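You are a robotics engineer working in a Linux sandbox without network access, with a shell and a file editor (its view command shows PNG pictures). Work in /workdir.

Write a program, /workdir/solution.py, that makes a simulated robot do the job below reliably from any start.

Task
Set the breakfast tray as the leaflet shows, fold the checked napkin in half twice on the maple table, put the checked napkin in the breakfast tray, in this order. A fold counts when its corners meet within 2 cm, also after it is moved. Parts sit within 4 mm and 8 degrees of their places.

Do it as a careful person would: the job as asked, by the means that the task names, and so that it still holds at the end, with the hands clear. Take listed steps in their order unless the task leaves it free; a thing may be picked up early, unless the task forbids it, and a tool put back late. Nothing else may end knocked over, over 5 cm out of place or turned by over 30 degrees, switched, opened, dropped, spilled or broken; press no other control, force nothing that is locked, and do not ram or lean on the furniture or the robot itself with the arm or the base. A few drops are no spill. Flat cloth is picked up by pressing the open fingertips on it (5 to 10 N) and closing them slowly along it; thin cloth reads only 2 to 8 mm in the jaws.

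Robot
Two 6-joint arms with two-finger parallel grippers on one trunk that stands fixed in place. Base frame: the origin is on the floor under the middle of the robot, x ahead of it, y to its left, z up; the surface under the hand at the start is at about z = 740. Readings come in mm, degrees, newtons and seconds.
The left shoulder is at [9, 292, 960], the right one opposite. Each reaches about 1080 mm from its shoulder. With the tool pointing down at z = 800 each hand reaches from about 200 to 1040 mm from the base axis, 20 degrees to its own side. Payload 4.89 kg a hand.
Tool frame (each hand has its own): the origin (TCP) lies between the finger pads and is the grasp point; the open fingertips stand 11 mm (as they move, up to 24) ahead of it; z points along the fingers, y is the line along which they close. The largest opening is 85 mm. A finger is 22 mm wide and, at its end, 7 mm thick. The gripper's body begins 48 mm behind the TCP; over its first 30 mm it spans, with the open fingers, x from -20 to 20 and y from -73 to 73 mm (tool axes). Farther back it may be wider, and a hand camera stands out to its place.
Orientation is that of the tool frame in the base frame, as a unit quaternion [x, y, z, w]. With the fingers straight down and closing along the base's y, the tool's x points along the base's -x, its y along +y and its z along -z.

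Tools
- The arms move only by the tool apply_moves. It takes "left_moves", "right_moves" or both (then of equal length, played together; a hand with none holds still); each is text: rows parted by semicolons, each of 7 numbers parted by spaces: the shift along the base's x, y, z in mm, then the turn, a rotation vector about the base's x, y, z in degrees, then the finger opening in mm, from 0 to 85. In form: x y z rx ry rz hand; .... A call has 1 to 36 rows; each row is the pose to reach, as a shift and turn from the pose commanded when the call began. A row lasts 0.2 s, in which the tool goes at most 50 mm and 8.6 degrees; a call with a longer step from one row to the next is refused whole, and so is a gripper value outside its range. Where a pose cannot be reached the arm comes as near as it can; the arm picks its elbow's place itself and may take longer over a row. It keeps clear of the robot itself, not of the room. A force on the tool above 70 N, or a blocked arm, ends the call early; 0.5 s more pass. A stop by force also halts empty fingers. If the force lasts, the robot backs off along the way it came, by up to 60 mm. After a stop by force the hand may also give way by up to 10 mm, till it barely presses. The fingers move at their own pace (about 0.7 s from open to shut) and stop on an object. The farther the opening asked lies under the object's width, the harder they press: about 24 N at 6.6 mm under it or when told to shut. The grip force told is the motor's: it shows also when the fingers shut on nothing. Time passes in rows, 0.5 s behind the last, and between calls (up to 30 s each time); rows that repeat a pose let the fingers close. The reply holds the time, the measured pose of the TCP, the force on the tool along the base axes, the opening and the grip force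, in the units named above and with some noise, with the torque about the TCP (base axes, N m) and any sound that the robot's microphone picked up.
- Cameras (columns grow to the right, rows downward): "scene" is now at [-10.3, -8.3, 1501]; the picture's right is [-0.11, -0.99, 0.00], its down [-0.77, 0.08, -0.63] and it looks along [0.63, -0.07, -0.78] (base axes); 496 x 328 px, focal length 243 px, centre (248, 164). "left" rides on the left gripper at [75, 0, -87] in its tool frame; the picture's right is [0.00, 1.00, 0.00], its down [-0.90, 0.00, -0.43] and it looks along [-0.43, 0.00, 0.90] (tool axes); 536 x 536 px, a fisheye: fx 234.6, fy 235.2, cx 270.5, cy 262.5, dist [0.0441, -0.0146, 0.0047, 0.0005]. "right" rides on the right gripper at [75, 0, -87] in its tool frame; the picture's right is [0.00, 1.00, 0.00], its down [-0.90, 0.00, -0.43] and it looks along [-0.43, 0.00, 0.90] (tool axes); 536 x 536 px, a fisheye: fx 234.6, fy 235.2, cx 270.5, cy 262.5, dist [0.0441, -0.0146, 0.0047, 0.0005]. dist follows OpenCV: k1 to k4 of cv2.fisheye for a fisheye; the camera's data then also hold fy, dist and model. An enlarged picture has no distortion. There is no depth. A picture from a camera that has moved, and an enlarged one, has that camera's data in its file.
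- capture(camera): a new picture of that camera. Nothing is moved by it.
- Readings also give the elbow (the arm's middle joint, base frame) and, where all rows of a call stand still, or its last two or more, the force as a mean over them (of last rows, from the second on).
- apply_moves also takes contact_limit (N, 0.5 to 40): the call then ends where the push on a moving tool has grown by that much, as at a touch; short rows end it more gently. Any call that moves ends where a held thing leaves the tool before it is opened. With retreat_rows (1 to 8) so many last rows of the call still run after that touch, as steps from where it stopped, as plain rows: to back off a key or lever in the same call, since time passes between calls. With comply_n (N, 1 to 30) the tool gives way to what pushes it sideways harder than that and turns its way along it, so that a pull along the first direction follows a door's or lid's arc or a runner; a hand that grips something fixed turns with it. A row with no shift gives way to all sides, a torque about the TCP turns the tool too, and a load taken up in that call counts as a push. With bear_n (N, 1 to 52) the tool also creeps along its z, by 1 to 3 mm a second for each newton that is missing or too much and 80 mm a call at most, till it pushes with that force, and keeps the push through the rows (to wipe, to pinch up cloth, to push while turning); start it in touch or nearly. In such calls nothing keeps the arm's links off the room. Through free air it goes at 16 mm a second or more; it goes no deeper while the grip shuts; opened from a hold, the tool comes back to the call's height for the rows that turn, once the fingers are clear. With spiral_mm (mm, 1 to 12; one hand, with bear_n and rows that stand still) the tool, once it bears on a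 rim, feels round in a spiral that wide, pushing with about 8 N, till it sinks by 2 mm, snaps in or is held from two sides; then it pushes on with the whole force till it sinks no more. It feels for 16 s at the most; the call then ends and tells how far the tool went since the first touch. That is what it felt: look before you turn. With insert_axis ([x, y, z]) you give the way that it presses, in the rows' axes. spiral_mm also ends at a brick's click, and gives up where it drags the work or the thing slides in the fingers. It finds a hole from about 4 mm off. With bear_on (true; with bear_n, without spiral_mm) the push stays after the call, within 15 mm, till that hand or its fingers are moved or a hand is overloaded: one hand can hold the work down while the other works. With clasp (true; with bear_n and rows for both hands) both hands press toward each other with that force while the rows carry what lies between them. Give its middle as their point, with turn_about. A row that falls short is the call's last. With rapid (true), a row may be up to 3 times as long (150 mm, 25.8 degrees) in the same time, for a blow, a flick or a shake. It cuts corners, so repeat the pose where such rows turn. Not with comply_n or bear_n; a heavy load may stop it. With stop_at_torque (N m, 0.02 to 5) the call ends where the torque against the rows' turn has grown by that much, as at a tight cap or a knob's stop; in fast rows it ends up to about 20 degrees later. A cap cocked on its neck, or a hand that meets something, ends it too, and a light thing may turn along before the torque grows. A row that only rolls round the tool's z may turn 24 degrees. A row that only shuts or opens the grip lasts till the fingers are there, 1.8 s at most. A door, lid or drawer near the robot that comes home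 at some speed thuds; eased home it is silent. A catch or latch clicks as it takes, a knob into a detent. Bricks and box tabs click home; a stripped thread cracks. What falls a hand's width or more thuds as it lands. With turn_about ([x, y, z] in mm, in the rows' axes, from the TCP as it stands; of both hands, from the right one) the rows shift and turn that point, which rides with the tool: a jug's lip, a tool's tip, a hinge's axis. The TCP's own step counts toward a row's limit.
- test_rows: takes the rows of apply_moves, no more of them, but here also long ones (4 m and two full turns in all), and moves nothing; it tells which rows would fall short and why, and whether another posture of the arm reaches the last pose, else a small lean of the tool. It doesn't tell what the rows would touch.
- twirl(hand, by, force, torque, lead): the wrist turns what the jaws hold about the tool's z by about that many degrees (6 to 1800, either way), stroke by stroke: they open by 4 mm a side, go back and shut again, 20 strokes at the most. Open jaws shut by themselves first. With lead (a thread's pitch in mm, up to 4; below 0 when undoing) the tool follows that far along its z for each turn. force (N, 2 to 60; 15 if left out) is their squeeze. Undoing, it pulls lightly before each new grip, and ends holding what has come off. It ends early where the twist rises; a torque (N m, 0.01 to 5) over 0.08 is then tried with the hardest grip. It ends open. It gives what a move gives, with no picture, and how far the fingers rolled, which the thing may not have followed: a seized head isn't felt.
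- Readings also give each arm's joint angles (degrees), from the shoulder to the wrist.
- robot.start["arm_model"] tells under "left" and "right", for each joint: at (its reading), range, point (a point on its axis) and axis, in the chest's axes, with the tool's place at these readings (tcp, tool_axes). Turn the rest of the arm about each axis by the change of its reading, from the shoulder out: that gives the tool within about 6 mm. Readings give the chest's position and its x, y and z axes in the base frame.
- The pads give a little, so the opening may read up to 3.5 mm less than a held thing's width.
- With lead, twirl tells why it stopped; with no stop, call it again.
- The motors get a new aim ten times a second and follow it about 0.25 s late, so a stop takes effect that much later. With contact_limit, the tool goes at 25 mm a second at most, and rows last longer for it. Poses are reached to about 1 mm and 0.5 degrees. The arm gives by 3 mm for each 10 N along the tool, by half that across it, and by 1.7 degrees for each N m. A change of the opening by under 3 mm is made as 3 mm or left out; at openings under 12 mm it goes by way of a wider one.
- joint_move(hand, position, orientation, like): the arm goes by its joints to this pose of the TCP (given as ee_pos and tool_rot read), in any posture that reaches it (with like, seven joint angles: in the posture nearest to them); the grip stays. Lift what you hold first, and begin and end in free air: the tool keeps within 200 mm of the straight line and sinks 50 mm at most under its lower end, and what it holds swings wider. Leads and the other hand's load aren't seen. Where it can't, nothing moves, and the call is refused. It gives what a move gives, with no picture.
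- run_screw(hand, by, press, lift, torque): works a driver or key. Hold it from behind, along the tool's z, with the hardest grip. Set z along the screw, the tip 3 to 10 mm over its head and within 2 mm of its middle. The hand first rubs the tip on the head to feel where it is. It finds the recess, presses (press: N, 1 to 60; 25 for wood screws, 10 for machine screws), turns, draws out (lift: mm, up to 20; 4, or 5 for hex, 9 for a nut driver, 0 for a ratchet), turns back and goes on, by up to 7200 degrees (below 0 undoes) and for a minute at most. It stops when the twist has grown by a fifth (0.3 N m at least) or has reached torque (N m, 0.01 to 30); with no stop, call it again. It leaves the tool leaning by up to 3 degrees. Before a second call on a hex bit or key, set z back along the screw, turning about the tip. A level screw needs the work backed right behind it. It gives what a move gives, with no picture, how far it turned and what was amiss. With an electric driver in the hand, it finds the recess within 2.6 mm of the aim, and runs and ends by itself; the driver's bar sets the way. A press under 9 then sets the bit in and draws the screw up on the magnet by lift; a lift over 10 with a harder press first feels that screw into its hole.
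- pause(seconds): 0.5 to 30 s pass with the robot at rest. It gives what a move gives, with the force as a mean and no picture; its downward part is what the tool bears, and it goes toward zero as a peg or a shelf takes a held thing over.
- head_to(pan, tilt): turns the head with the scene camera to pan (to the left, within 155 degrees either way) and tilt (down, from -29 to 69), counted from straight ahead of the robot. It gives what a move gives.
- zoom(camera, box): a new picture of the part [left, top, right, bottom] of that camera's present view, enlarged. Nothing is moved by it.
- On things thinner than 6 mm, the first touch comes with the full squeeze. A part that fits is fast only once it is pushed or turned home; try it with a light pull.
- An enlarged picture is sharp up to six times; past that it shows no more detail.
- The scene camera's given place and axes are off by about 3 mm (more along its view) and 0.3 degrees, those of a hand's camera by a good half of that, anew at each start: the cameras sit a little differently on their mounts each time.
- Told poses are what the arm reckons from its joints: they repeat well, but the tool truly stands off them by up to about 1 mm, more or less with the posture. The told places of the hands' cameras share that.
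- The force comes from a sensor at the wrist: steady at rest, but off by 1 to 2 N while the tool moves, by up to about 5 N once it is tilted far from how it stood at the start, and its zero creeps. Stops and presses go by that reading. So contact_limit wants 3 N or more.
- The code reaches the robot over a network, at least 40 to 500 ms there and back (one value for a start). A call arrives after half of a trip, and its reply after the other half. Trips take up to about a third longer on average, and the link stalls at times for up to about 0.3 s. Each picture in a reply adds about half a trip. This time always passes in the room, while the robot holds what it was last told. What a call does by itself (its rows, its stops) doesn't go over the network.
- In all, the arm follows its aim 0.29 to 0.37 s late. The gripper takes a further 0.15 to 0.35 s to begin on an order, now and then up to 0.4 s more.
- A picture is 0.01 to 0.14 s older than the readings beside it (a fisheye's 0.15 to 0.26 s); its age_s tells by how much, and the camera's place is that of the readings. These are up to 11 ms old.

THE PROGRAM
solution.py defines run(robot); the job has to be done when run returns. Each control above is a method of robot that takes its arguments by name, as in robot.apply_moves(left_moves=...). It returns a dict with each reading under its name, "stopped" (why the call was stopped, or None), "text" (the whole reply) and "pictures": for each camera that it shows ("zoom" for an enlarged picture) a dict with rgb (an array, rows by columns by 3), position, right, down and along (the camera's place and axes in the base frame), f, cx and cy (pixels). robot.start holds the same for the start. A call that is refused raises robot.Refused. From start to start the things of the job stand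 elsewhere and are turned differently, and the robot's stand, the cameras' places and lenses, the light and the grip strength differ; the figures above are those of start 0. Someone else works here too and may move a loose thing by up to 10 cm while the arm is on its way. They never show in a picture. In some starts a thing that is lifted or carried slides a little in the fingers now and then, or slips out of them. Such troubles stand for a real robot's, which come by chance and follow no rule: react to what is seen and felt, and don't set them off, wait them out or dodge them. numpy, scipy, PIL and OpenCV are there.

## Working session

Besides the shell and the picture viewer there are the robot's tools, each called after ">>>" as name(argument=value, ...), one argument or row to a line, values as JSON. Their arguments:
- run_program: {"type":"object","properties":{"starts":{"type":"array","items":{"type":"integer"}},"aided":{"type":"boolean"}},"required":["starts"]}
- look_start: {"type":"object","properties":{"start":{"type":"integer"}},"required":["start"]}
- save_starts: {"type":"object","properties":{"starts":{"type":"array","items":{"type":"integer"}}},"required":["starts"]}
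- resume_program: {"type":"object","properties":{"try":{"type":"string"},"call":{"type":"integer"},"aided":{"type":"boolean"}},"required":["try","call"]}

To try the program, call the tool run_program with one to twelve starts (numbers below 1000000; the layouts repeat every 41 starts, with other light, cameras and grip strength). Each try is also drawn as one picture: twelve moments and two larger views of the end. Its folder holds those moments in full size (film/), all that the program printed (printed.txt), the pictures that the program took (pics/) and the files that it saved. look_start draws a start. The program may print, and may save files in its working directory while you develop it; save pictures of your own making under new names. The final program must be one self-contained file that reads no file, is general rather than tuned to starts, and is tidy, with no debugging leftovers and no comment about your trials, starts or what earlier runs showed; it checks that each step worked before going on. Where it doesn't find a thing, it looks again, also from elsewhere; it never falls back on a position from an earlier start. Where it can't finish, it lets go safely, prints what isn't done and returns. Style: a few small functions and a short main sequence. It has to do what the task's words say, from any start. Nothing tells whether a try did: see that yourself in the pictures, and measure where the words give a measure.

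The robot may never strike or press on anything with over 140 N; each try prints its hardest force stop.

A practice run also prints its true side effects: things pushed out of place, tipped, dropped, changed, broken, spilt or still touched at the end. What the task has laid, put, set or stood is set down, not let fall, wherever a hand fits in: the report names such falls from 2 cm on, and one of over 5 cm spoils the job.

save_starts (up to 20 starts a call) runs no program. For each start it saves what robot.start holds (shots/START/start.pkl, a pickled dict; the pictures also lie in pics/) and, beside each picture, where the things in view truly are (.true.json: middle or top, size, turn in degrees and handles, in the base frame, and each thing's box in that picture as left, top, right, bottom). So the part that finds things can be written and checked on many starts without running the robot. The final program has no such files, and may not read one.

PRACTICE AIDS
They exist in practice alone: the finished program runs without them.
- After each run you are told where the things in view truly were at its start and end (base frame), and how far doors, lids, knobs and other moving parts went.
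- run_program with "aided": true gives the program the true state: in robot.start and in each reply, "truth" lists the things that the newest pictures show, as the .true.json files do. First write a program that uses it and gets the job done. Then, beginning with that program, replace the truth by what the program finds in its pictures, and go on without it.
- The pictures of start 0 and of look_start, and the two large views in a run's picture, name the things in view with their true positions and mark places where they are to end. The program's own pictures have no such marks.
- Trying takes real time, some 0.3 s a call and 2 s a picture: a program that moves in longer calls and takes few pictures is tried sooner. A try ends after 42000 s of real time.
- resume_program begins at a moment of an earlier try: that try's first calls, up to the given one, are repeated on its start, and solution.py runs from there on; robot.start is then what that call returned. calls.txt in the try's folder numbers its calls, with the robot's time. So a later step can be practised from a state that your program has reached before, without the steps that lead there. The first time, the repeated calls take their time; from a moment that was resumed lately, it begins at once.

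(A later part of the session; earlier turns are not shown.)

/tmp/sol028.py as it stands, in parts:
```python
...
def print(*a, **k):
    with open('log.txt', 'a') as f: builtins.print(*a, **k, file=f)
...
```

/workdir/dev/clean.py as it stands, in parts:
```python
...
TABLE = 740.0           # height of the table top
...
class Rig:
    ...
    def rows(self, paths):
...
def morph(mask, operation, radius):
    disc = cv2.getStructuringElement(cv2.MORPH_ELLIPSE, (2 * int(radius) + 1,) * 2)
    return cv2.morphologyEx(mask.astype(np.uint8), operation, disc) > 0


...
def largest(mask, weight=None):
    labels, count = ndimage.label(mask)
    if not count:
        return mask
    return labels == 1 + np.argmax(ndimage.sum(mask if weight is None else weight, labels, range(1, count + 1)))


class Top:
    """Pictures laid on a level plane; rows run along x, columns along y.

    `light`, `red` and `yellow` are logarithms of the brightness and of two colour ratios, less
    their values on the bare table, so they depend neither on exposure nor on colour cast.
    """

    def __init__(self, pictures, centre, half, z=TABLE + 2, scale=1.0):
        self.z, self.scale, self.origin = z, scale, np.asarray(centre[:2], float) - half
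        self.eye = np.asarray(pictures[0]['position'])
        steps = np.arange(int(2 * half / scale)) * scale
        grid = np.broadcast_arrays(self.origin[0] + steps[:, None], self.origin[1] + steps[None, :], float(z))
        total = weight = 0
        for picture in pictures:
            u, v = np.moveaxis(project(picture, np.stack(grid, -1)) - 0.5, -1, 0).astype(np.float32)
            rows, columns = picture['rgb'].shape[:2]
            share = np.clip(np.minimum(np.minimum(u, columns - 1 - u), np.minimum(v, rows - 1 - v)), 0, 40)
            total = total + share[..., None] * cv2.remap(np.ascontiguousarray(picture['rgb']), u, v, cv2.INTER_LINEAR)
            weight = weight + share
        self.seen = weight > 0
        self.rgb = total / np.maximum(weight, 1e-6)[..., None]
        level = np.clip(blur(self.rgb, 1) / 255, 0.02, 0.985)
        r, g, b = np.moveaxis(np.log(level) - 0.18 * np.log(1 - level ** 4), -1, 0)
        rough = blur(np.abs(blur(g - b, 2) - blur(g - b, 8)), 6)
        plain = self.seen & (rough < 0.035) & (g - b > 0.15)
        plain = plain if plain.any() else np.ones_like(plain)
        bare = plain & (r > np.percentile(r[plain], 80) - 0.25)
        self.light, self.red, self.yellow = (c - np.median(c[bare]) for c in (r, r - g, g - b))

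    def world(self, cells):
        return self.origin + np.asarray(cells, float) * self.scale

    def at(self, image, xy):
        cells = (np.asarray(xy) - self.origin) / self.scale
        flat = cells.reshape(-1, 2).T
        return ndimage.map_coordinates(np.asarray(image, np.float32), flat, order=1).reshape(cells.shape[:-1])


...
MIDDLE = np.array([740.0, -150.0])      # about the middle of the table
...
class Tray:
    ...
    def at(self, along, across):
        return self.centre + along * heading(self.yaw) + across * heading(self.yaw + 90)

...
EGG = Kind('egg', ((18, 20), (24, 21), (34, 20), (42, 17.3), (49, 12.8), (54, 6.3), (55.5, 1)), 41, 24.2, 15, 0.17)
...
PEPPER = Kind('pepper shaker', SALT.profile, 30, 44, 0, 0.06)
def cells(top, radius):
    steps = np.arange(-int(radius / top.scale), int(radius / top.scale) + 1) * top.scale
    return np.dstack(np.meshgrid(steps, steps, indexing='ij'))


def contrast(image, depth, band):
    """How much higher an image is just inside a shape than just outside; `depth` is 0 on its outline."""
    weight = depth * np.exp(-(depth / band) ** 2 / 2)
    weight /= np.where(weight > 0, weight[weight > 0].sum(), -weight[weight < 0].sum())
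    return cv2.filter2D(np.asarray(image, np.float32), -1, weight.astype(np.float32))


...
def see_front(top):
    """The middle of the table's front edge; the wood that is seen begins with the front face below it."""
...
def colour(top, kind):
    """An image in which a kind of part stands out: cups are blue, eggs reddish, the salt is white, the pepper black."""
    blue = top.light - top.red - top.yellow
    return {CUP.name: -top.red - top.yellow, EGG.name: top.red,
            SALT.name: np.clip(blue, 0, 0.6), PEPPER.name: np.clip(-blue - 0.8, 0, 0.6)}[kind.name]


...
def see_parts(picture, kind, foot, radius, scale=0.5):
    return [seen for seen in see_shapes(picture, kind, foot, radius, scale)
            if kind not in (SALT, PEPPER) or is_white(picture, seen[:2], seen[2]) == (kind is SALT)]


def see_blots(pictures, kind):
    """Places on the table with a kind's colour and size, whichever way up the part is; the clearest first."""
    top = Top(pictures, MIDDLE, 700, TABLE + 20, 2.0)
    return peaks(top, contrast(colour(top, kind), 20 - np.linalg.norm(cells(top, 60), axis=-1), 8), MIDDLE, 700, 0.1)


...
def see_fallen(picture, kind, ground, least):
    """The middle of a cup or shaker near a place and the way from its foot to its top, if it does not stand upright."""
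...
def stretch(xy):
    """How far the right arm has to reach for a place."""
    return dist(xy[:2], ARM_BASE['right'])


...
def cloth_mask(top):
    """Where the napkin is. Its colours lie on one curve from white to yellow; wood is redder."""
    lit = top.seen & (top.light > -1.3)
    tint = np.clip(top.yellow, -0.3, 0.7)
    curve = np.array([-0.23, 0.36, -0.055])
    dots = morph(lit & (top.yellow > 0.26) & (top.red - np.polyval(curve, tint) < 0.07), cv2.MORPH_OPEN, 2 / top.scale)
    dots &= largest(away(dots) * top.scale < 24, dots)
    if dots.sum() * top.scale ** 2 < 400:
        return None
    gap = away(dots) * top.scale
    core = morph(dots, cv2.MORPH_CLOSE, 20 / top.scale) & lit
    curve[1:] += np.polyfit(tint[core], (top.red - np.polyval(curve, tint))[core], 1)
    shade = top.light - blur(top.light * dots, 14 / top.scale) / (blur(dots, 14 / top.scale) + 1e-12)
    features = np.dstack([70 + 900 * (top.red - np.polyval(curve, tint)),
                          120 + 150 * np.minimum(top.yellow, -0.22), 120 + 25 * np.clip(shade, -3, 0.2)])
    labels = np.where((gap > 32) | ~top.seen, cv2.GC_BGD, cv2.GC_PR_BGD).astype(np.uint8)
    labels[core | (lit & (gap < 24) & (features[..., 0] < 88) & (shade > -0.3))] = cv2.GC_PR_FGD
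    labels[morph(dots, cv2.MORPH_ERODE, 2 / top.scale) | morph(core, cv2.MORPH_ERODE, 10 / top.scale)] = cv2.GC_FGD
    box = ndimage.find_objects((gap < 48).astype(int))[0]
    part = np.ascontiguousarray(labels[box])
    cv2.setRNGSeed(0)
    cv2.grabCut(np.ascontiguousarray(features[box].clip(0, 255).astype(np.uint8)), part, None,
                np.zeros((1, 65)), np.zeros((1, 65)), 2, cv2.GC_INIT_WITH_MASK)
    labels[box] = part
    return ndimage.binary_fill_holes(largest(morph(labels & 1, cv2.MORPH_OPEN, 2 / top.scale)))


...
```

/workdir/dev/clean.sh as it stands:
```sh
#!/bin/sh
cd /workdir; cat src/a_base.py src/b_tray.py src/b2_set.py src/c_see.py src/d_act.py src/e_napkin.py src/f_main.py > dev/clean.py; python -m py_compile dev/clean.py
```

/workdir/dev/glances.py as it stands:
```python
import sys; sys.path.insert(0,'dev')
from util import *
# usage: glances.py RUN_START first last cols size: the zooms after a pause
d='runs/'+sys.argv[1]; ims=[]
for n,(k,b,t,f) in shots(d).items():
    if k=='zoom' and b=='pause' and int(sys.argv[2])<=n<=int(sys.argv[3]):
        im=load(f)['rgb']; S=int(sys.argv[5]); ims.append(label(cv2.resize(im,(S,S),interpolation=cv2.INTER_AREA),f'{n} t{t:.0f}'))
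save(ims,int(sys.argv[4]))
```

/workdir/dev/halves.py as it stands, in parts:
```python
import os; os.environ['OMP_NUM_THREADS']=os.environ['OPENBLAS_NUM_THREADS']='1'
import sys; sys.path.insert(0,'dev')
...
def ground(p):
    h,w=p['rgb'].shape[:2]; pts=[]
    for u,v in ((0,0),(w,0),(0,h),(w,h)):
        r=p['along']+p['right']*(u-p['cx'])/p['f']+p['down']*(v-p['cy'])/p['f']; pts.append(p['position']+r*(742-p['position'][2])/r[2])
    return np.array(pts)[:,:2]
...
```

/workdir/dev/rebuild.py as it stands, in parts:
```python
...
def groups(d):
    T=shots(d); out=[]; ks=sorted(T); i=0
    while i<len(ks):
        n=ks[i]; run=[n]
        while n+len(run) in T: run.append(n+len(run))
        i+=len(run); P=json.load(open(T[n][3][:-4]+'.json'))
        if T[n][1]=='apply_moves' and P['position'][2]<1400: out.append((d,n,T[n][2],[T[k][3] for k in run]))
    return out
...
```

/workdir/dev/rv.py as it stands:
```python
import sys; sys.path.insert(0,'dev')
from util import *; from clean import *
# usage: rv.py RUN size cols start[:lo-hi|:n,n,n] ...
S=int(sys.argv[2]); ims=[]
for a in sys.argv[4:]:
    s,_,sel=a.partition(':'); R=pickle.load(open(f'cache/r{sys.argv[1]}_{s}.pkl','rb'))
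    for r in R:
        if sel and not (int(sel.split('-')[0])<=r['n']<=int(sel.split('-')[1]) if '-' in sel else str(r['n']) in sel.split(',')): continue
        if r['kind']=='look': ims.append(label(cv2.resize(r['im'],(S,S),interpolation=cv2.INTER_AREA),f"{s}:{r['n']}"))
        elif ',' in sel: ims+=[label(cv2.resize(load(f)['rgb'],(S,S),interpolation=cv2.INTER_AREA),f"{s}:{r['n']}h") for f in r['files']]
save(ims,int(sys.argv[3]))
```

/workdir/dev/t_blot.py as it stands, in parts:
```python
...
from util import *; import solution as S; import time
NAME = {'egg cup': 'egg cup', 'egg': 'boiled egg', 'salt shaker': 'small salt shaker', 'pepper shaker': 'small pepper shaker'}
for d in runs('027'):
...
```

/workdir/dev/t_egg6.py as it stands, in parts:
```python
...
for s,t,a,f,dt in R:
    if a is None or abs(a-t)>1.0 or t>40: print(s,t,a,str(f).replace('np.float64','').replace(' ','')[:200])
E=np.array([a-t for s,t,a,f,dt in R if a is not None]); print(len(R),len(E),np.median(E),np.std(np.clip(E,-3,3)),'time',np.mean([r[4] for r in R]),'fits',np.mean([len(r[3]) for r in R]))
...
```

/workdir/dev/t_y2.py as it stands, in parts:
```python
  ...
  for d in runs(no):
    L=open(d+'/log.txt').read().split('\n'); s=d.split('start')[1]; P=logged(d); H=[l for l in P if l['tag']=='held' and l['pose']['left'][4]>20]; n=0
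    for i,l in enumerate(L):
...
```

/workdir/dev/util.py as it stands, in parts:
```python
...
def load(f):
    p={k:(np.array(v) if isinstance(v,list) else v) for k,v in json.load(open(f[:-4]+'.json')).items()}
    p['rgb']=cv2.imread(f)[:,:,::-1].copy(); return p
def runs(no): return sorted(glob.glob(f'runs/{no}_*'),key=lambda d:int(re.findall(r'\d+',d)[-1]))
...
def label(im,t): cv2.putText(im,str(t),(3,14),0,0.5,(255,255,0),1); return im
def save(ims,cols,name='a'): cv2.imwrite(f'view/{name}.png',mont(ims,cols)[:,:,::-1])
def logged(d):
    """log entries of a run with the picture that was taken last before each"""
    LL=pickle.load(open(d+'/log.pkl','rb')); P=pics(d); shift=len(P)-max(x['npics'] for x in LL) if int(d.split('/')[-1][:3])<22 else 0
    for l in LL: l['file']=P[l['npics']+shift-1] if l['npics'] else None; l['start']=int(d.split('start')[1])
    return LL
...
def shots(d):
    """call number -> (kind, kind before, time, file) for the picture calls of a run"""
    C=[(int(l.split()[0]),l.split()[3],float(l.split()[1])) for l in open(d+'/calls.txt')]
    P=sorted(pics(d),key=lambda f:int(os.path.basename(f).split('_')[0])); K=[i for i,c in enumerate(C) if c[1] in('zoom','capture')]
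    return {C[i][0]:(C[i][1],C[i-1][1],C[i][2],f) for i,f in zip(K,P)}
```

View /workdir/view/a.png

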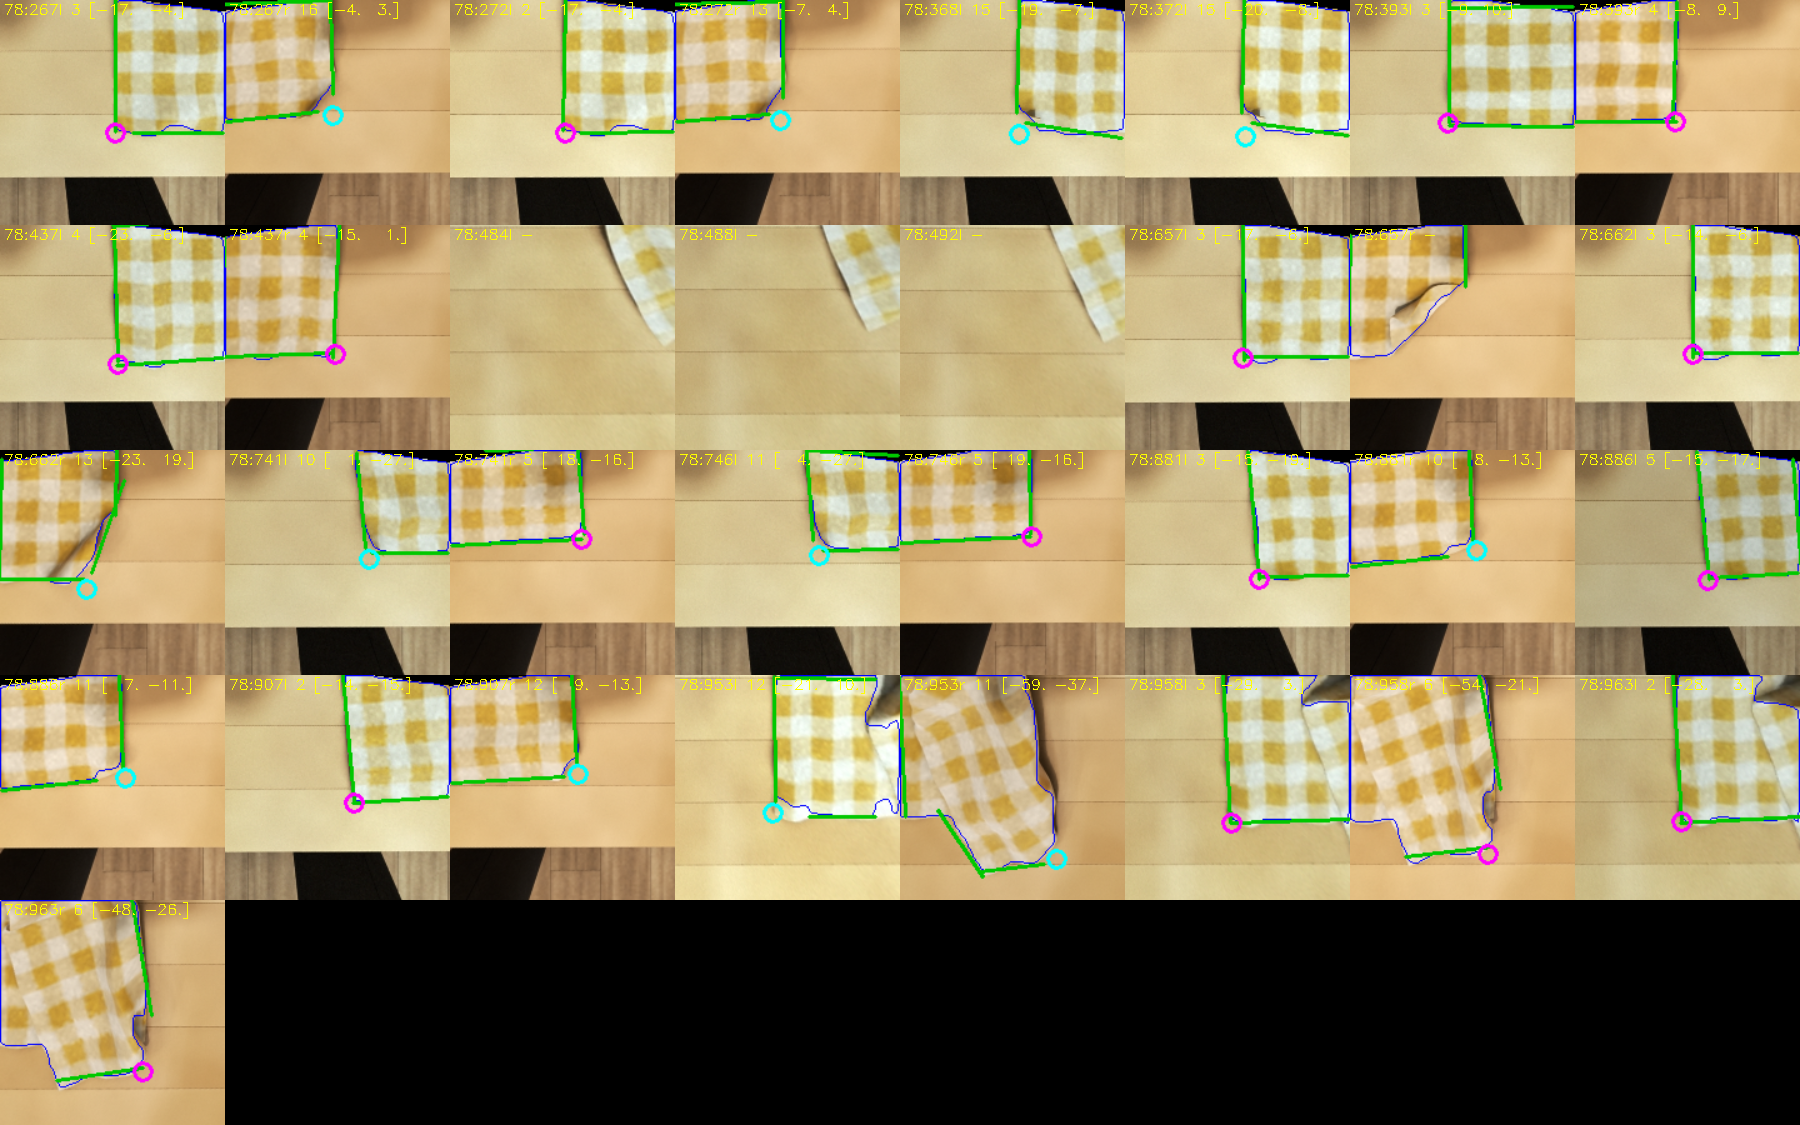

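```bash
cd /workdir && cat > dev/durs.py <<'EOF'
import sys
for a in sys.argv[1:]:
    s,r=a.split(':'); lo,hi=map(int,r.split('-')); C=[l.split() for l in open(f'runs/031_start{s}/calls.txt')]
    print(s,f't={C[lo-1][1]}',' '.join(f"{C[i][0]}{C[i][3][0]}{float(C[i][1])-float(C[i-1][1]):.1f}" for i in range(lo-1,min(hi,len(C)))))
EOF
python dev/durs.py 78:468-501 78:938-973 70:310-336 70:543-568 51:268-293 46:520-546 78:379-401 78:423-445; python dev/rv.py 031 300 6 78:455,465,501,925,935,973 51:245,255,265,293,312,330; ls runs/031_start78/film
```

```text
78 t=717.1 468z0.1 469a2.2 470t0.1 471t0.0 472a2.5 473a1.9 474a1.5 475a2.1 476a1.3 477a2.9 478a1.3 479a1.5 480a2.8 481a6.5 482a1.9 483a3.3 484z0.1 485a2.8 486a1.7 487a3.3 488z0.0 489a2.8 490a1.7 491a3.6 492z0.1 493a3.3 494a1.4 495a2.8 496a1.4 497a1.5 498a1.9 499a1.9 500a2.3 501z0.0
78 t=1495.4 938z0.1 939a2.2 940t0.1 941t0.0 942a2.5 943a1.9 944a2.4 945a1.3 946a2.2 947a1.3 948a1.5 949a2.9 950a6.5 951a1.9 952a3.3 953z0.0 954z0.2 955a2.8 956a1.7 957a3.3 958z0.1 959z0.2 960a2.8 961a1.7 962a3.3 963z0.0 964z0.3 965a3.2 966a1.2 967a2.9 968a1.3 969a1.6 970a1.8 971a2.0 972a2.2 973z0.1
70 t=569.0 310z0.5 311a2.7 312t0.4 313t0.3 314a2.8 315a2.1 316a1.8 317a2.3 318a1.5 319a3.2 320a1.5 321a1.7 322a3.2 323a7.0 324a2.2 325a3.6 326z0.3 327z0.6 328a3.7 329a1.7 330a3.1 331a1.7 332a1.8 333a2.2 334a2.1 335a2.7 336z0.4
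70 t=993.7 543z0.5 544a2.7 545t0.4 546t0.4 547a2.7 548a2.2 549a2.6 550a1.6 551a2.5 552a1.6 553a1.7 554a3.1 555a6.8 556a2.1 557a3.6 558z0.3 559z0.6 560a3.6 561a1.6 562a3.1 563a1.6 564a1.7 565a2.2 566a2.1 567a2.7 568z0.4
51 t=441.7 268z0.2 269a2.5 270t0.1 271t0.2 272a2.6 273a2.0 274a2.5 275a1.5 276a3.1 277a1.4 278a1.5 279a3.0 280a5.9 281a2.1 282a3.4 283z0.1 284z0.4 285a3.6 286a1.4 287a3.0 288a1.5 289a1.7 290a2.0 291a2.0 292a2.5 293z0.1
46 t=875.1 520z0.2 521a2.4 522t0.2 523t0.2 524a2.6 525a1.9 526a1.6 527a2.2 528a1.3 529a2.4 530a1.4 531a1.5 532a3.0 533a5.8 534a1.9 535a3.4 536z0.2 537z0.4 538a3.3 539a1.4 540a3.0 541a1.3 542a1.6 543a2.0 544a2.0 545a2.1 546z0.2
78 t=590.5 379z0.1 380z0.1 381z0.1 382z0.1 383t0.6 384a3.3 385a1.3 386a1.5 387a2.9 388a1.5 389a2.5 390a1.3 391a1.9 392a2.9 393z0.0 394z0.2 395a3.1 396a2.4 397a1.2 398a2.9 399a1.3 400a1.9 401z0.0
78 t=657.6 423z0.0 424z0.1 425z0.2 426z0.1 427t0.6 428a3.3 429a1.3 430a1.4 431a3.5 432a1.5 433a2.5 434a1.4 435a1.8 436a2.9 437z0.1 438z0.2 439a3.2 440a2.5 441a1.4 442a2.9 443a1.3 444a1.9 445z0.0
00_0s.png
01_46s.png
02_97s.png
03_157s.png
04_249s.png
05_391s.png
06_540s.png
07_704s.png
08_877s.png
09_1083s.png
10_1336s.png
11_1590s.png
```

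View /workdir/view/a.png

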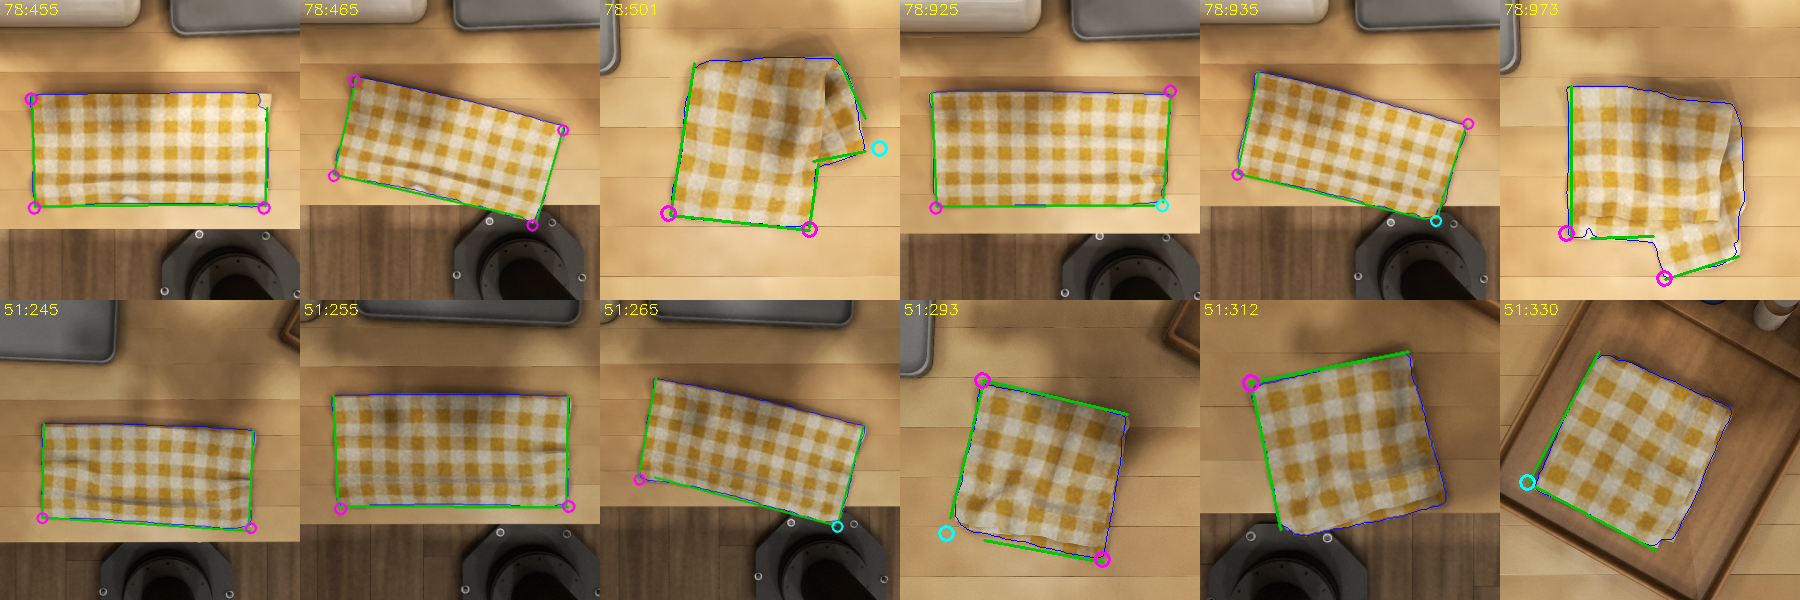

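```bash
cd /workdir
cat > /tmp/t.py <<'EOF'
import os; os.environ['OMP_NUM_THREADS']=os.environ['OPENBLAS_NUM_THREADS']='1'
import sys; sys.path.insert(0,'dev'); from util import *; import clean as S; from clean import *; from halves import ground
T=shots('runs/031_start79')
for n in (164,174,199,223,236,261,310,386,462):
    p=load(T[n][3]); h,w=p['rgb'].shape[:2]; r=p['along']+p['right']*(w/2-p['cx'])/p['f']+p['down']*(h/2-p['cy'])/p['f']; g=p['position']+r*(788-p['position'][2])/r[2]; g[2]=744
    f=see_fallen(p,PEPPER,g,0.45); print(n,g.round(),[x.round() for x in see_parts(p,PEPPER,g,36)],f and (f[0].round(),f[1].round(2),round(stretch(f[0]))))
T=shots('runs/031_start40'); P=[load(T[n][3]) for n in range(155,161)]
print([x.round() for x in see_blots(P,EGG)][:14])
top=Top(P,MIDDLE,700,TABLE+20,2.0); sc=contrast(colour(top,EGG),20-np.linalg.norm(cells(top,60),axis=-1),8)
print([round(float(top.at(sc,x)),2) for x in see_blots(P,EGG)][:14], top.at(sc,np.array([767,-126.])))
f=lambda a,k:np.repeat((128+k*a).clip(0,255).astype(np.uint8)[...,None],3,2)
save([x[::-1,::-1][150:600,130:680].copy() for x in (top.rgb.astype(np.uint8),f(top.red,400),f(top.yellow,300),f(sc,600))],2)
EOF
python /tmp/t.py; python dev/durs.py 79:174-278
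```

```text
164 [621. 175. 744.] [array([635., 189., 744.])] None
174 [590.  84. 744.] [array([606.,  96., 744.])] None
199 [ 605. -120.  744.] [] (array([ 643., -117.,  758.]), array([1., 0., 0.]), 657)
223 [721. 200. 744.] [] (array([707., 222., 758.]), array([-1.,  0.,  0.]), 912)
236 [687. 208. 744.] [array([704., 225., 744.])] (array([701., 221., 772.]), array([-0., -0., -1.]), 906)
261 [674. 237. 744.] [] (array([695., 262., 758.]), array([0., 1., 0.]), 931)
310 [668. 257. 744.] [] (array([695., 262., 758.]), array([0., 1., 0.]), 932)
386 [670. 239. 744.] [] (array([694., 261., 758.]), array([0., 1., 0.]), 931)
462 [671. 238. 744.] [] (array([694., 261., 758.]), array([0., 1., 0.]), 931)
[array([302., -97.]), array([ 909., -526.]), array([ 326., -165.]), array([892., 385.]), array([ 943., -578.]), array([ 310., -169.]), array([1173., -381.]), array([ 943., -465.]), array([691., 388.]), array([ 264., -311.]), array([245., -27.]), array([361., -28.]), array([282., 192.]), array([873., 322.])]
[0.36, 0.31, 0.28, 0.28, 0.28, 0.26, 0.24, 0.23, 0.22, 0.22, 0.21, 0.21, 0.2, 0.2] 0.123892985
79 t=296.3 174z0.2 175a1.9 176a2.6 177a2.5 178a2.9 179a2.2 180p1.3 181z0.2 182a1.7 183a1.8 184a2.4 185z0.2 186a2.1 187z0.3 188a2.1 189h1.3 190c0.2 191z0.4 192z0.4 193z0.3 194z0.4 195z0.3 196z0.4 197a3.6 198p1.3 199z0.3 200a5.2 201a1.3 202a2.6 203a2.5 204a6.6 205a2.8 206a1.5 207a1.7 208a1.2 209z0.3 210a1.5 211z0.3 212a1.6 213h1.2 214c0.3 215z0.3 216z0.4 217z0.4 218z0.3 219z0.4 220z0.3 221a2.6 222p1.2 223z0.3 224a4.9 225a1.3 226a2.7 227a2.4 228a7.6 229a1.9 230a1.8 231a1.9 232a3.5 233z0.2 234a3.4 235p1.2 236z0.3 237a1.8 238a2.7 239a2.4 240a1.9 241a3.6 242p1.2 243z0.3 244a1.6 245a1.8 246a2.3 247z0.2 248a2.1 249z0.3 250a2.1 251h1.3 252c0.2 253z0.3 254z0.4 255z0.3 256z0.4 257z0.4 258z0.3 259a4.2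 260p1.2 261z0.3 262a4.4 263a1.4 264a1.8 265a1.9 266a1.6 267a1.1 268a2.4 269a1.7 270a2.4 271a1.7 272a1.6 273a1.1 274a1.2 275z0.2 276a2.6 277p1.2 278z0.2
```

View /workdir/view/a.png

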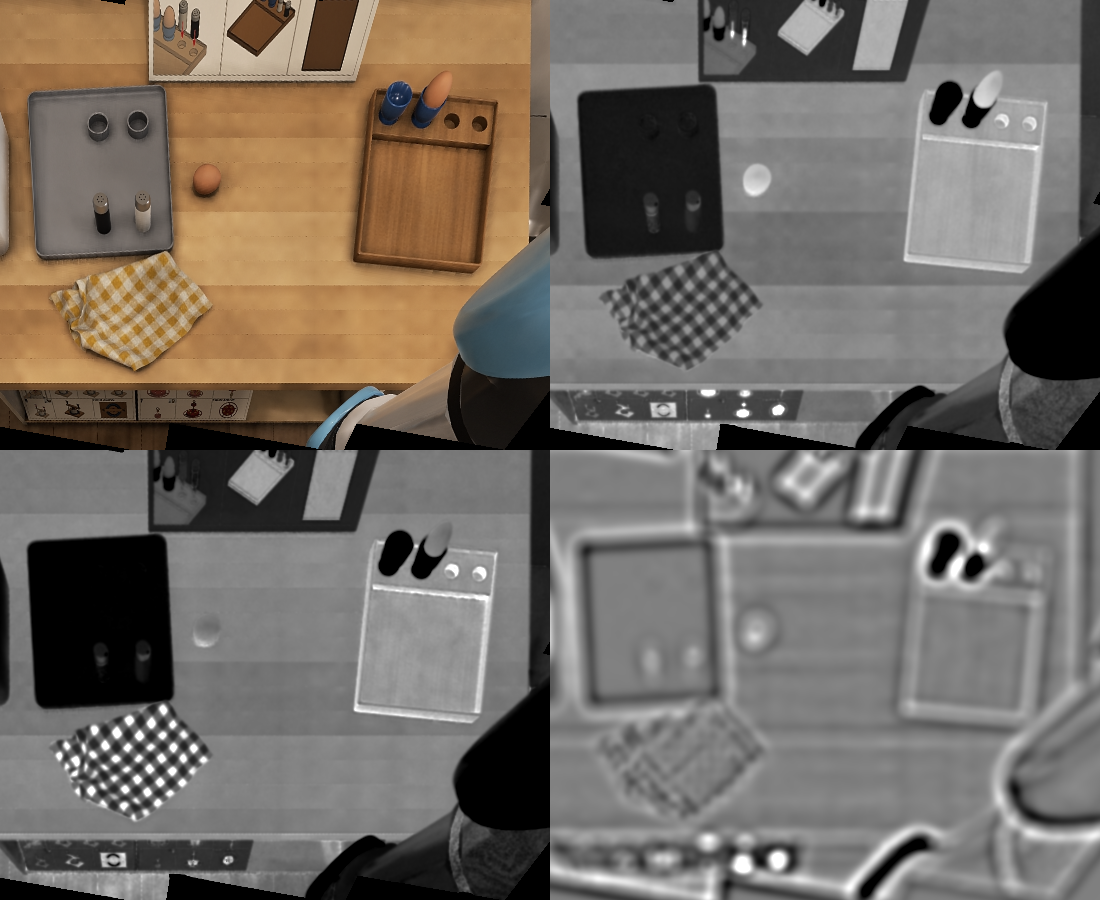

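```bash
cd /workdir && cat > dev/t_front.py <<'EOF'
import os; os.environ['OMP_NUM_THREADS']=os.environ['OPENBLAS_NUM_THREADS']='1'
import sys; sys.path.insert(0,'dev'); from util import *; import clean as S; from clean import *
from multiprocessing import Pool
def truth(n):
    for f in glob.glob('shots/*/pics/000_scene.true.json'):
        if int(f.split('/')[1])%41==n%41: return {t['name']:t for t in json.load(open(f))['things']}
def job(d):
    T=shots(d); P=[load(T[n][3]) for n in sorted(T)[1:7]]; n=int(d.split('start')[1]); t=truth(n)
    tb=np.array(t['maple table']['top'][:2]) if t else np.array([772,-140.]); top=Top(P,MIDDLE,700,TABLE,3.0)
    wood=(top.seen&(np.abs(top.red)<0.2)&(np.abs(top.yellow)<0.2)&(top.light>-0.8)); wood=largest(morph(wood,cv2.MORPH_OPEN,15/top.scale))
    columns=wood.sum(0)*top.scale>150; front=np.median(wood.argmax(0)[columns]); rows=wood[int(front+200/top.scale):int(front+750/top.scale)]
    ys=top.world((0,np.median(rows.argmax(1))))[1]
    return d[5:],(see_front(top)-(tb-(390,0))).round(),[round(top.origin[1]+3*np.percentile(rows.argmax(1),q)+648-tb[1]) for q in (5,12,20,30,50)]
D=[d for no in ('022','023','027','028','030','031') for d in runs(no)]
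with Pool(2) as p:
    for r in p.map(job,D):
        if np.abs(r[1]).max()>7 or np.abs(r[2]).max()>14: print(*r)
print(len(D))
EOF
python dev/t_front.py; grep -l "slant\|egg" runs/030_start19/printed.txt; grep -o "scooped t [0-9]* w \[[^]]*\]" runs/0{27,28,30}_*/printed.txt | sed 's/np.float64//g; s/runs\///; s/\/printed.txt:scooped//' | awk '{printf "%s %s %s | ", $1, $5, $6}' | sed 's/_start/:/g'
```

```text
022_start0 [-8. 11.] [8, 8, 11, 11, 11]
022_start2 [-8. -3.] [-6, -6, -6, -6, -3]
022_start3 [-10.   0.] [-3, -3, -3, -3, 0]
022_start5 [-10.   7.] [4, 4, 4, 4, 7]
022_start8 [-8.  0.] [-3, -3, 0, 0, 0]
022_start11 [-16.  -3.] [-6, -6, -6, -6, -3]
022_start14 [-14.   1.] [1, 1, 1, 1, 1]
022_start17 [-8. -7.] [-7, -7, -7, -7, -7]
022_start20 [-22.  -5.] [-8, -5, -5, -5, -5]
022_start26 [-14.  -9.] [-9, -9, -9, -9, -9]
022_start36 [-18.  -4.] [-7, -4, -4, -4, -4]
023_start1 [-8. -8.] [-8, -8, -8, -8, -8]
023_start3 [-10.   0.] [-3, -3, -3, -3, 0]
023_start6 [-10.  -2.] [-5, -5, -5, -5, -2]
023_start12 [-10.   4.] [1, 1, 1, 1, 4]
023_start13 [-12.  -2.] [-2, -2, -2, -2, -2]
023_start16 [-4.  8.] [5, 5, 5, 5, 8]
023_start17 [-8. -7.] [-7, -7, -7, -7, -7]
023_start18 [-8.  2.] [2, 2, 2, 2, 2]
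023_start20 [-22.  -5.] [-8, -5, -5, -5, -5]
023_start22 [-8.  5.] [2, 2, 2, 2, 5]
023_start23 [-18.  10.] [10, 10, 10, 10, 10]
023_start25 [-14.   1.] [-2, 1, 1, 1, 1]
027_start0 [-8. 11.] [8, 8, 11, 11, 11]
027_start1 [-8. -8.] [-8, -8, -8, -8, -8]
027_start5 [-10.   7.] [4, 4, 4, 4, 7]
027_start7 [-12. -12.] [-12, -12, -12, -12, -12]
027_start10 [-14.   1.] [1, 1, 1, 1, 1]
027_start13 [-12.  -2.] [-2, -2, -2, -2, -2]
027_start16 [-4.  8.] [5, 5, 5, 5, 8]
027_start20 [-22.  -5.] [-8, -5, -5, -5, -5]
027_start22 [-8.  4.] [2, 2, 2, 2, 4]
027_start25 [-14.   1.] [-2, 1, 1, 1, 1]
027_start29 [-14.  -2.] [-5, -5, -5, -5, -2]
028_start2 [-8. -6.] [-6, -6, -6, -6, -6]
028_start3 [-10.   0.] [-3, -3, -3, -3, 0]
028_start6 [-10.  -2.] [-5, -5, -5, -5, -2]
028_start8 [-8.  0.] [-3, 0, 0, 0, 0]
028_start11 [-16.  -3.] [-6, -6, -6, -6, -3]
028_start12 [-10.   4.] [1, 1, 1, 1, 4]
028_start14 [-14.   1.] [1, 1, 1, 1, 1]
028_start15 [-10.   3.] [0, 0, 3, 3, 3]
028_start17 [-8. -7.] [-10, -7, -7, -7, -7]
028_start18 [-8.  2.] [2, 2, 2, 2, 2]
030_start23 [-18.  10.] [10, 10, 10, 10, 10]
030_start24 [-10.  -7.] [-7, -7, -7, -7, -7]
030_start26 [-10.  -9.] [-9, -9, -9, -9, -9]
030_start27 [-10.   8.] [5, 5, 5, 5, 8]
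030_start28 [-12.   8.] [8, 8, 8, 8, 8]
030_start30 [-12.   5.] [2, 5, 5, 5, 5]
030_start31 [-10.   2.] [2, 2, 2, 2, 2]
030_start32 [-16.   8.] [5, 5, 5, 5, 8]
030_start34 [-14.   5.] [2, 5, 5, 5, 5]
030_start35 [-14.  -5.] [-5, -5, -5, -5, -5]
031_start41 [-14.  17.] [14, 17, 17, 17, 17]
031_start46 [ -2. -11.] [-11, -11, -11, -11, -11]
031_start48 [-16.   9.] [6, 6, 6, 6, 9]
031_start51 [-14.   1.] [-2, -2, 1, 1, 1]
031_start61 [-16.   1.] [1, 1, 1, 1, 1]
031_start74 [-10.  -5.] [-5, -5, -5, -5, -5]
031_start77 [-10.  -4.] [-4, -4, -4, -4, -4]
031_start79 [-16. 288.] [-6, -6, -6, -3, 288]
72
```

```bash
cd /workdir && sed -i 's/np.median(rows.argmax(1))))/np.percentile(rows.argmax(1), 15)))/' src/b_tray.py && grep -n "percentile(rows" src/b_tray.py; cat > /tmp/t.py <<'EOF'
import sys; sys.path.insert(0,'dev'); from util import *
for no in ('027','028','030'):
  for d in runs(no):
    t=open(d+'/printed.txt').read() if not os.path.exists(d+'/log.txt') else open(d+'/log.txt').read()
    t=t.replace('np.float64','').replace('(','').replace(')','')
    print(d[5:],' '.join(f'{m[1]}/{m[2]}' for m in re.findall(r'scooped t (\d+) w \[([\d.]+), ([\d.]+)\]',t)))
    for l in logged(d):
        if l['tag']=='glance' and 'truth' in l:
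            for e in l['truth']:
                if e['name']=='boiled egg' and e['centre'][2]<769 and np.hypot(*(np.array(e['centre'][:2])-l['point'][:2]))<70: print('   lying egg',l['file'],e['centre'],e.get('tilt'))
EOF
python /tmp/t.py
cat > /tmp/t2.py <<'EOF'
import sys; sys.path.insert(0,'dev'); from util import *; from clean import *; import clean as S
R={r['n']:r for r in pickle.load(open('cache/r031_78.pkl','rb')) if r['kind']=='look'}; ims=[]
f=lambda a,k:np.repeat((128+k*a).clip(0,255).astype(np.uint8)[...,None],3,2)
for n in (299,754,830):
    c=R[n]['cloth']; top=c.top; curve=np.array([-0.23,0.36,-0.055]); tint=np.clip(top.yellow,-0.3,0.7); core=morph(c.mask,cv2.MORPH_ERODE,8)
    curve[1:]+=np.polyfit(tint[core],(top.red-np.polyval(curve,tint))[core],1)
    ims+=[x[::-1,::-1][110:380,70:430].copy() for x in (R[n]['im'][::-1,::-1],f(top.red-np.polyval(curve,tint),1200),f(top.yellow,300),f(top.light,300))]
    print(n,curve,np.percentile(top.rgb[core],(50,95,99),axis=0).round().tolist(),np.percentile(top.yellow[core],(3,10,50,90)).round(2))
save(ims,4)
EOF
python /tmp/t2.py
```

```text
156:    return top.world((front - 0.5, np.percentile(rows.argmax(1), 15))) + (10, 648)
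027_start0 2.0/84.4
   lying egg runs/027_start0/pics/151_zoom.png [849.0, 112.0, 764.0] 86
027_start1 2.1/85.1 85.1/2.8
027_start5 1.5/84.7 85.1/3.7
027_start7 2.1/85.3 85.3/29.6 85.3/29.9 85.3/2.9
027_start10 1.5/85.2
   lying egg runs/027_start10/pics/188_zoom.png [710.0, 162.0, 764.0] 86
027_start13 1.9/85.1 85.1/3.7
027_start16 1.9/85.2 84.9/3.7
027_start20 1.5/84.7
027_start22 1.9/85.1 85.1/3.0
027_start25 1.5/84.5 85.2/30.5 85.2/2.8
027_start29 1.9/85.2 84.9/3.7
027_start33 
028_start2 2.0/85.2 85.2/2.8
028_start3 1.9/85.1 85.1/3.7
028_start4 
028_start6 
028_start8 1.6/84.8 85.2/2.8
028_start9 1.7/85.3 84.7/3.2
028_start11 2.0/84.0 85.1/3.5
028_start12 1.9/85.3 85.3/2.7
028_start14 2.1/85.1 1.6/85.1
028_start15 2.0/84.1 85.3/3.5
028_start17 1.2/85.2
028_start18 2.0/85.2 85.2/2.9
030_start19 1.9/84.7 85.2/3.6
   lying egg runs/030_start19/pics/105_zoom.png [672.0, 16.0, 765.0] 100
   lying egg runs/030_start19/pics/117_zoom.png [671.0, 15.0, 764.0] 100
030_start21 2.0/85.3 85.3/2.7
030_start23 
   lying egg runs/030_start23/pics/207_zoom.png [848.0, -41.0, 764.0] 86
030_start24 1.6/85.2 85.2/3.1
030_start26 2.2/85.3 85.3/29.9 85.3/4.0
   lying egg runs/030_start26/pics/105_zoom.png [802.0, 64.0, 764.0] 96
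030_start27 2.0/85.2 84.8/3.2
030_start28 1.9/85.2 85.2/3.1
030_start30 2.0/85.3 84.7/2.9
030_start31 2.0/85.1 85.1/2.8
030_start32 
030_start34 2.0/85.2 85.2/30.4 85.2/2.7
030_start35 1.6/84.0 85.3/30.5 85.3/2.7
299 [-0.23        0.35197603 -0.06048   ] [[197.0, 167.0, 116.0], [219.0, 203.0, 179.0], [225.0, 210.0, 188.0]] [-0.26 -0.24 -0.03  0.67]
754 [-0.23        0.34360502 -0.08158542] [[209.0, 176.0, 123.0], [236.0, 218.0, 191.0], [244.0, 228.0, 204.0]] [-0.25 -0.23 -0.04  0.63]
830 [-0.23        0.34292969 -0.07916193] [[205.0, 174.0, 121.0], [233.0, 215.0, 190.0], [241.0, 225.0, 201.0]] [-0.26 -0.23 -0.04  0.64]
```

View /workdir/view/a.png

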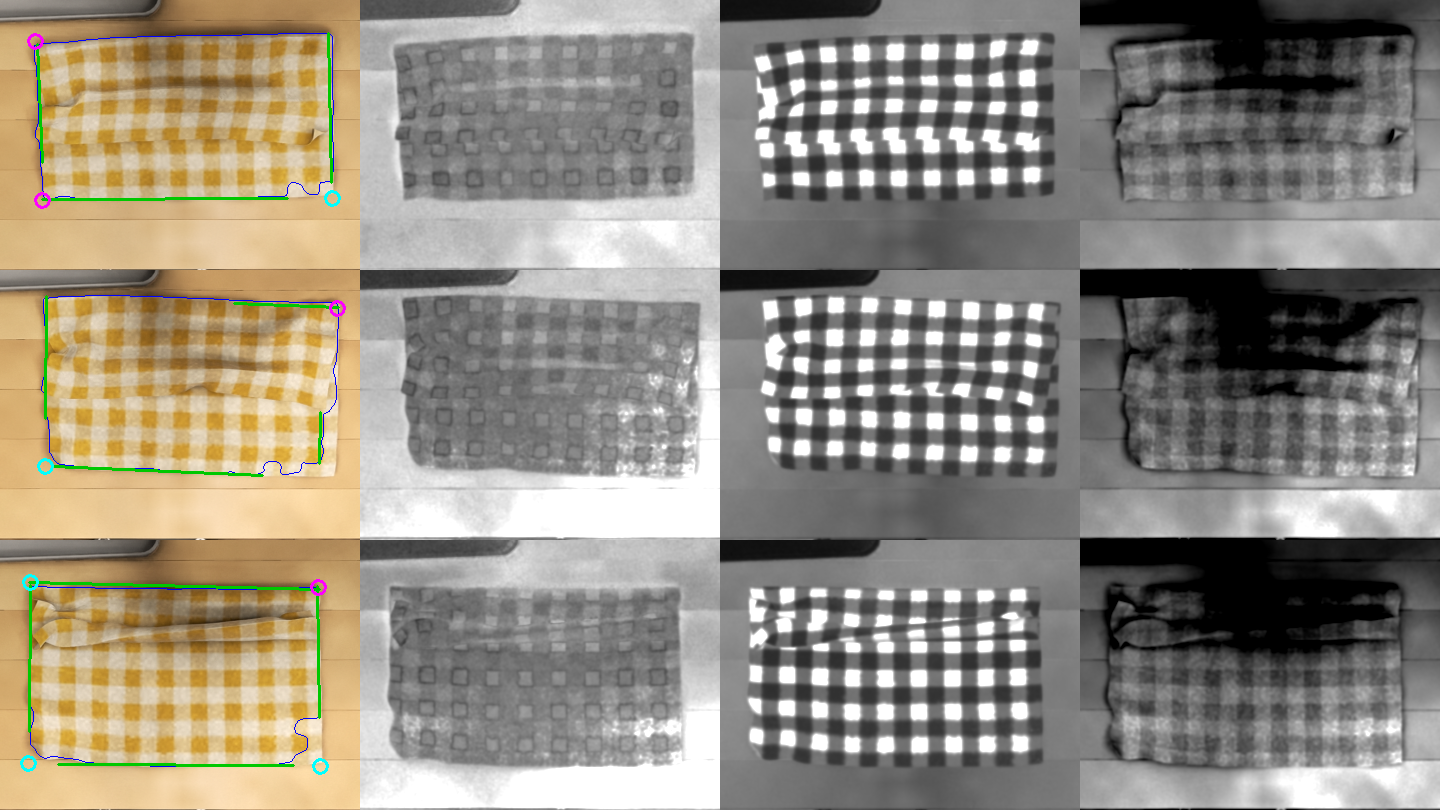

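```bash
cd /workdir && cp dev/clean.py dev/clean_old.py && python - <<'EOF'
def sub(path, old, new):
    s=open(path).read(); assert s.count(old)==1, (path, old, s.count(old)); open(path,'w').write(s.replace(old,new))
sub('src/a_base.py', """        r, g, b = np.moveaxis(np.log(level) - 0.18 * np.log(1 - level ** 4), -1, 0)
""", """        lost = -0.18 * np.log(1 - level ** 4)
        r, g, b = np.moveaxis(np.log(level) + lost, -1, 0)
        self.glare = lost[..., 0] - lost[..., 1]
""")
sub('src/a_base.py', """    their values on the bare table, so they depend neither on exposure nor on colour cast.
""", """    their values on the bare table, so they depend neither on exposure nor on colour cast.
    `glare` is the part of `red` that makes up for the camera's saturation.
""")
sub('src/c_see.py', """    curve = np.array([-0.23, 0.36, -0.055])
    dots = morph(lit & (top.yellow > 0.26) & (top.red - np.polyval(curve, tint) < 0.07), cv2.MORPH_OPEN, 2 / top.scale)
""", """    excess = top.red - np.polyval((-0.23, 0.36, -0.055), tint)
    dots = morph(lit & (top.yellow > 0.26) & (excess < 0.07), cv2.MORPH_OPEN, 2 / top.scale)
""")
sub('src/c_see.py', """    curve[1:] += np.polyfit(tint[core], (top.red - np.polyval(curve, tint))[core], 1)
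""", """    terms = np.dstack([np.ones_like(tint), tint, top.glare])
    excess -= terms @ np.linalg.solve(terms[core].T @ terms[core] + np.diag((0, 0, 1e-5 * core.sum())), excess[core] @ terms[core])
""")
sub('src/c_see.py', """    features = np.dstack([70 + 900 * (top.red - np.polyval(curve, tint)),
                          120 + 150 * np.minimum(top.yellow, -0.22), 120 + 25 * np.clip(shade, -3, 0.2)])
""", """    features = np.dstack([70 + 900 * excess, 120 + 150 * np.minimum(top.yellow, -0.22), 120 + 25 * np.clip(shade, -3, 0.2)])
""")
EOF
sh dev/clean.sh; cat > dev/t_mask.py <<'EOF'
import os; os.environ['OMP_NUM_THREADS']=os.environ['OPENBLAS_NUM_THREADS']='1'
import sys; sys.path.insert(0,'dev'); from util import *; import clean as N, clean_old as O; from rebuild import groups; from multiprocessing import Pool
def job(g):
    d,n,t,files=g; P=[load(f) for f in files]; cam=P[0]['position']; xy=cam[:2]+(25,0); half=round((cam[2]-827)/1.9/10)*10
    if half<100: return None
    top=N.Top(P,xy,half); a,b=O.cloth_mask(top),N.cloth_mask(top)
    if a is None or b is None: return None
    diff=N.morph(a^b,cv2.MORPH_OPEN,2); im=top.rgb.clip(0,255).astype(np.uint8)
    for m,c in ((a,(255,0,0)),(b,(0,0,255))): cv2.drawContours(im,cv2.findContours(m.astype(np.uint8),0,1)[0],-1,c,1)
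    r=np.argwhere(a|b); lo,hi=np.maximum(r.min(0)-15,0),r.max(0)+15; S=(hi-lo).max(); im=im[lo[0]:lo[0]+S,lo[1]:lo[1]+S][::-1,::-1]
    return int(diff.sum()),label(cv2.resize(im,(300,300)),f'{d[5:]}:{n} {int((diff&b).sum())}/{int((diff&a).sum())}')
G=[g for d in runs('031') for g in groups(d) if len(g[3])==4]+[g for d in runs('030')+runs('028') for g in [x for x in groups(d) if len(x[3])==4][2::4]]
with Pool(2) as p: R=sorted(filter(None,p.map(job,G)),key=lambda r:-r[0])
print(len(R),[r[0] for r in R[:60]]); save([r[1] for r in R[:24]],6)
EOF
time python dev/t_mask.py
```

```text
334 [2861, 2200, 874, 717, 652, 530, 452, 342, 297, 285, 266, 260, 254, 253, 200, 148, 143, 138, 134, 101, 98, 97, 95, 76, 73, 62, 56, 51, 47, 47, 45, 42, 42, 37, 32, 27, 26, 22, 22, 22, 17, 17, 0, 0, 0, 0, 0, 0, 0, 0, 0, 0, 0, 0, 0, 0, 0, 0, 0, 0]
real	1m28.992s
user	2m44.411s
sys	0m2.904s
```

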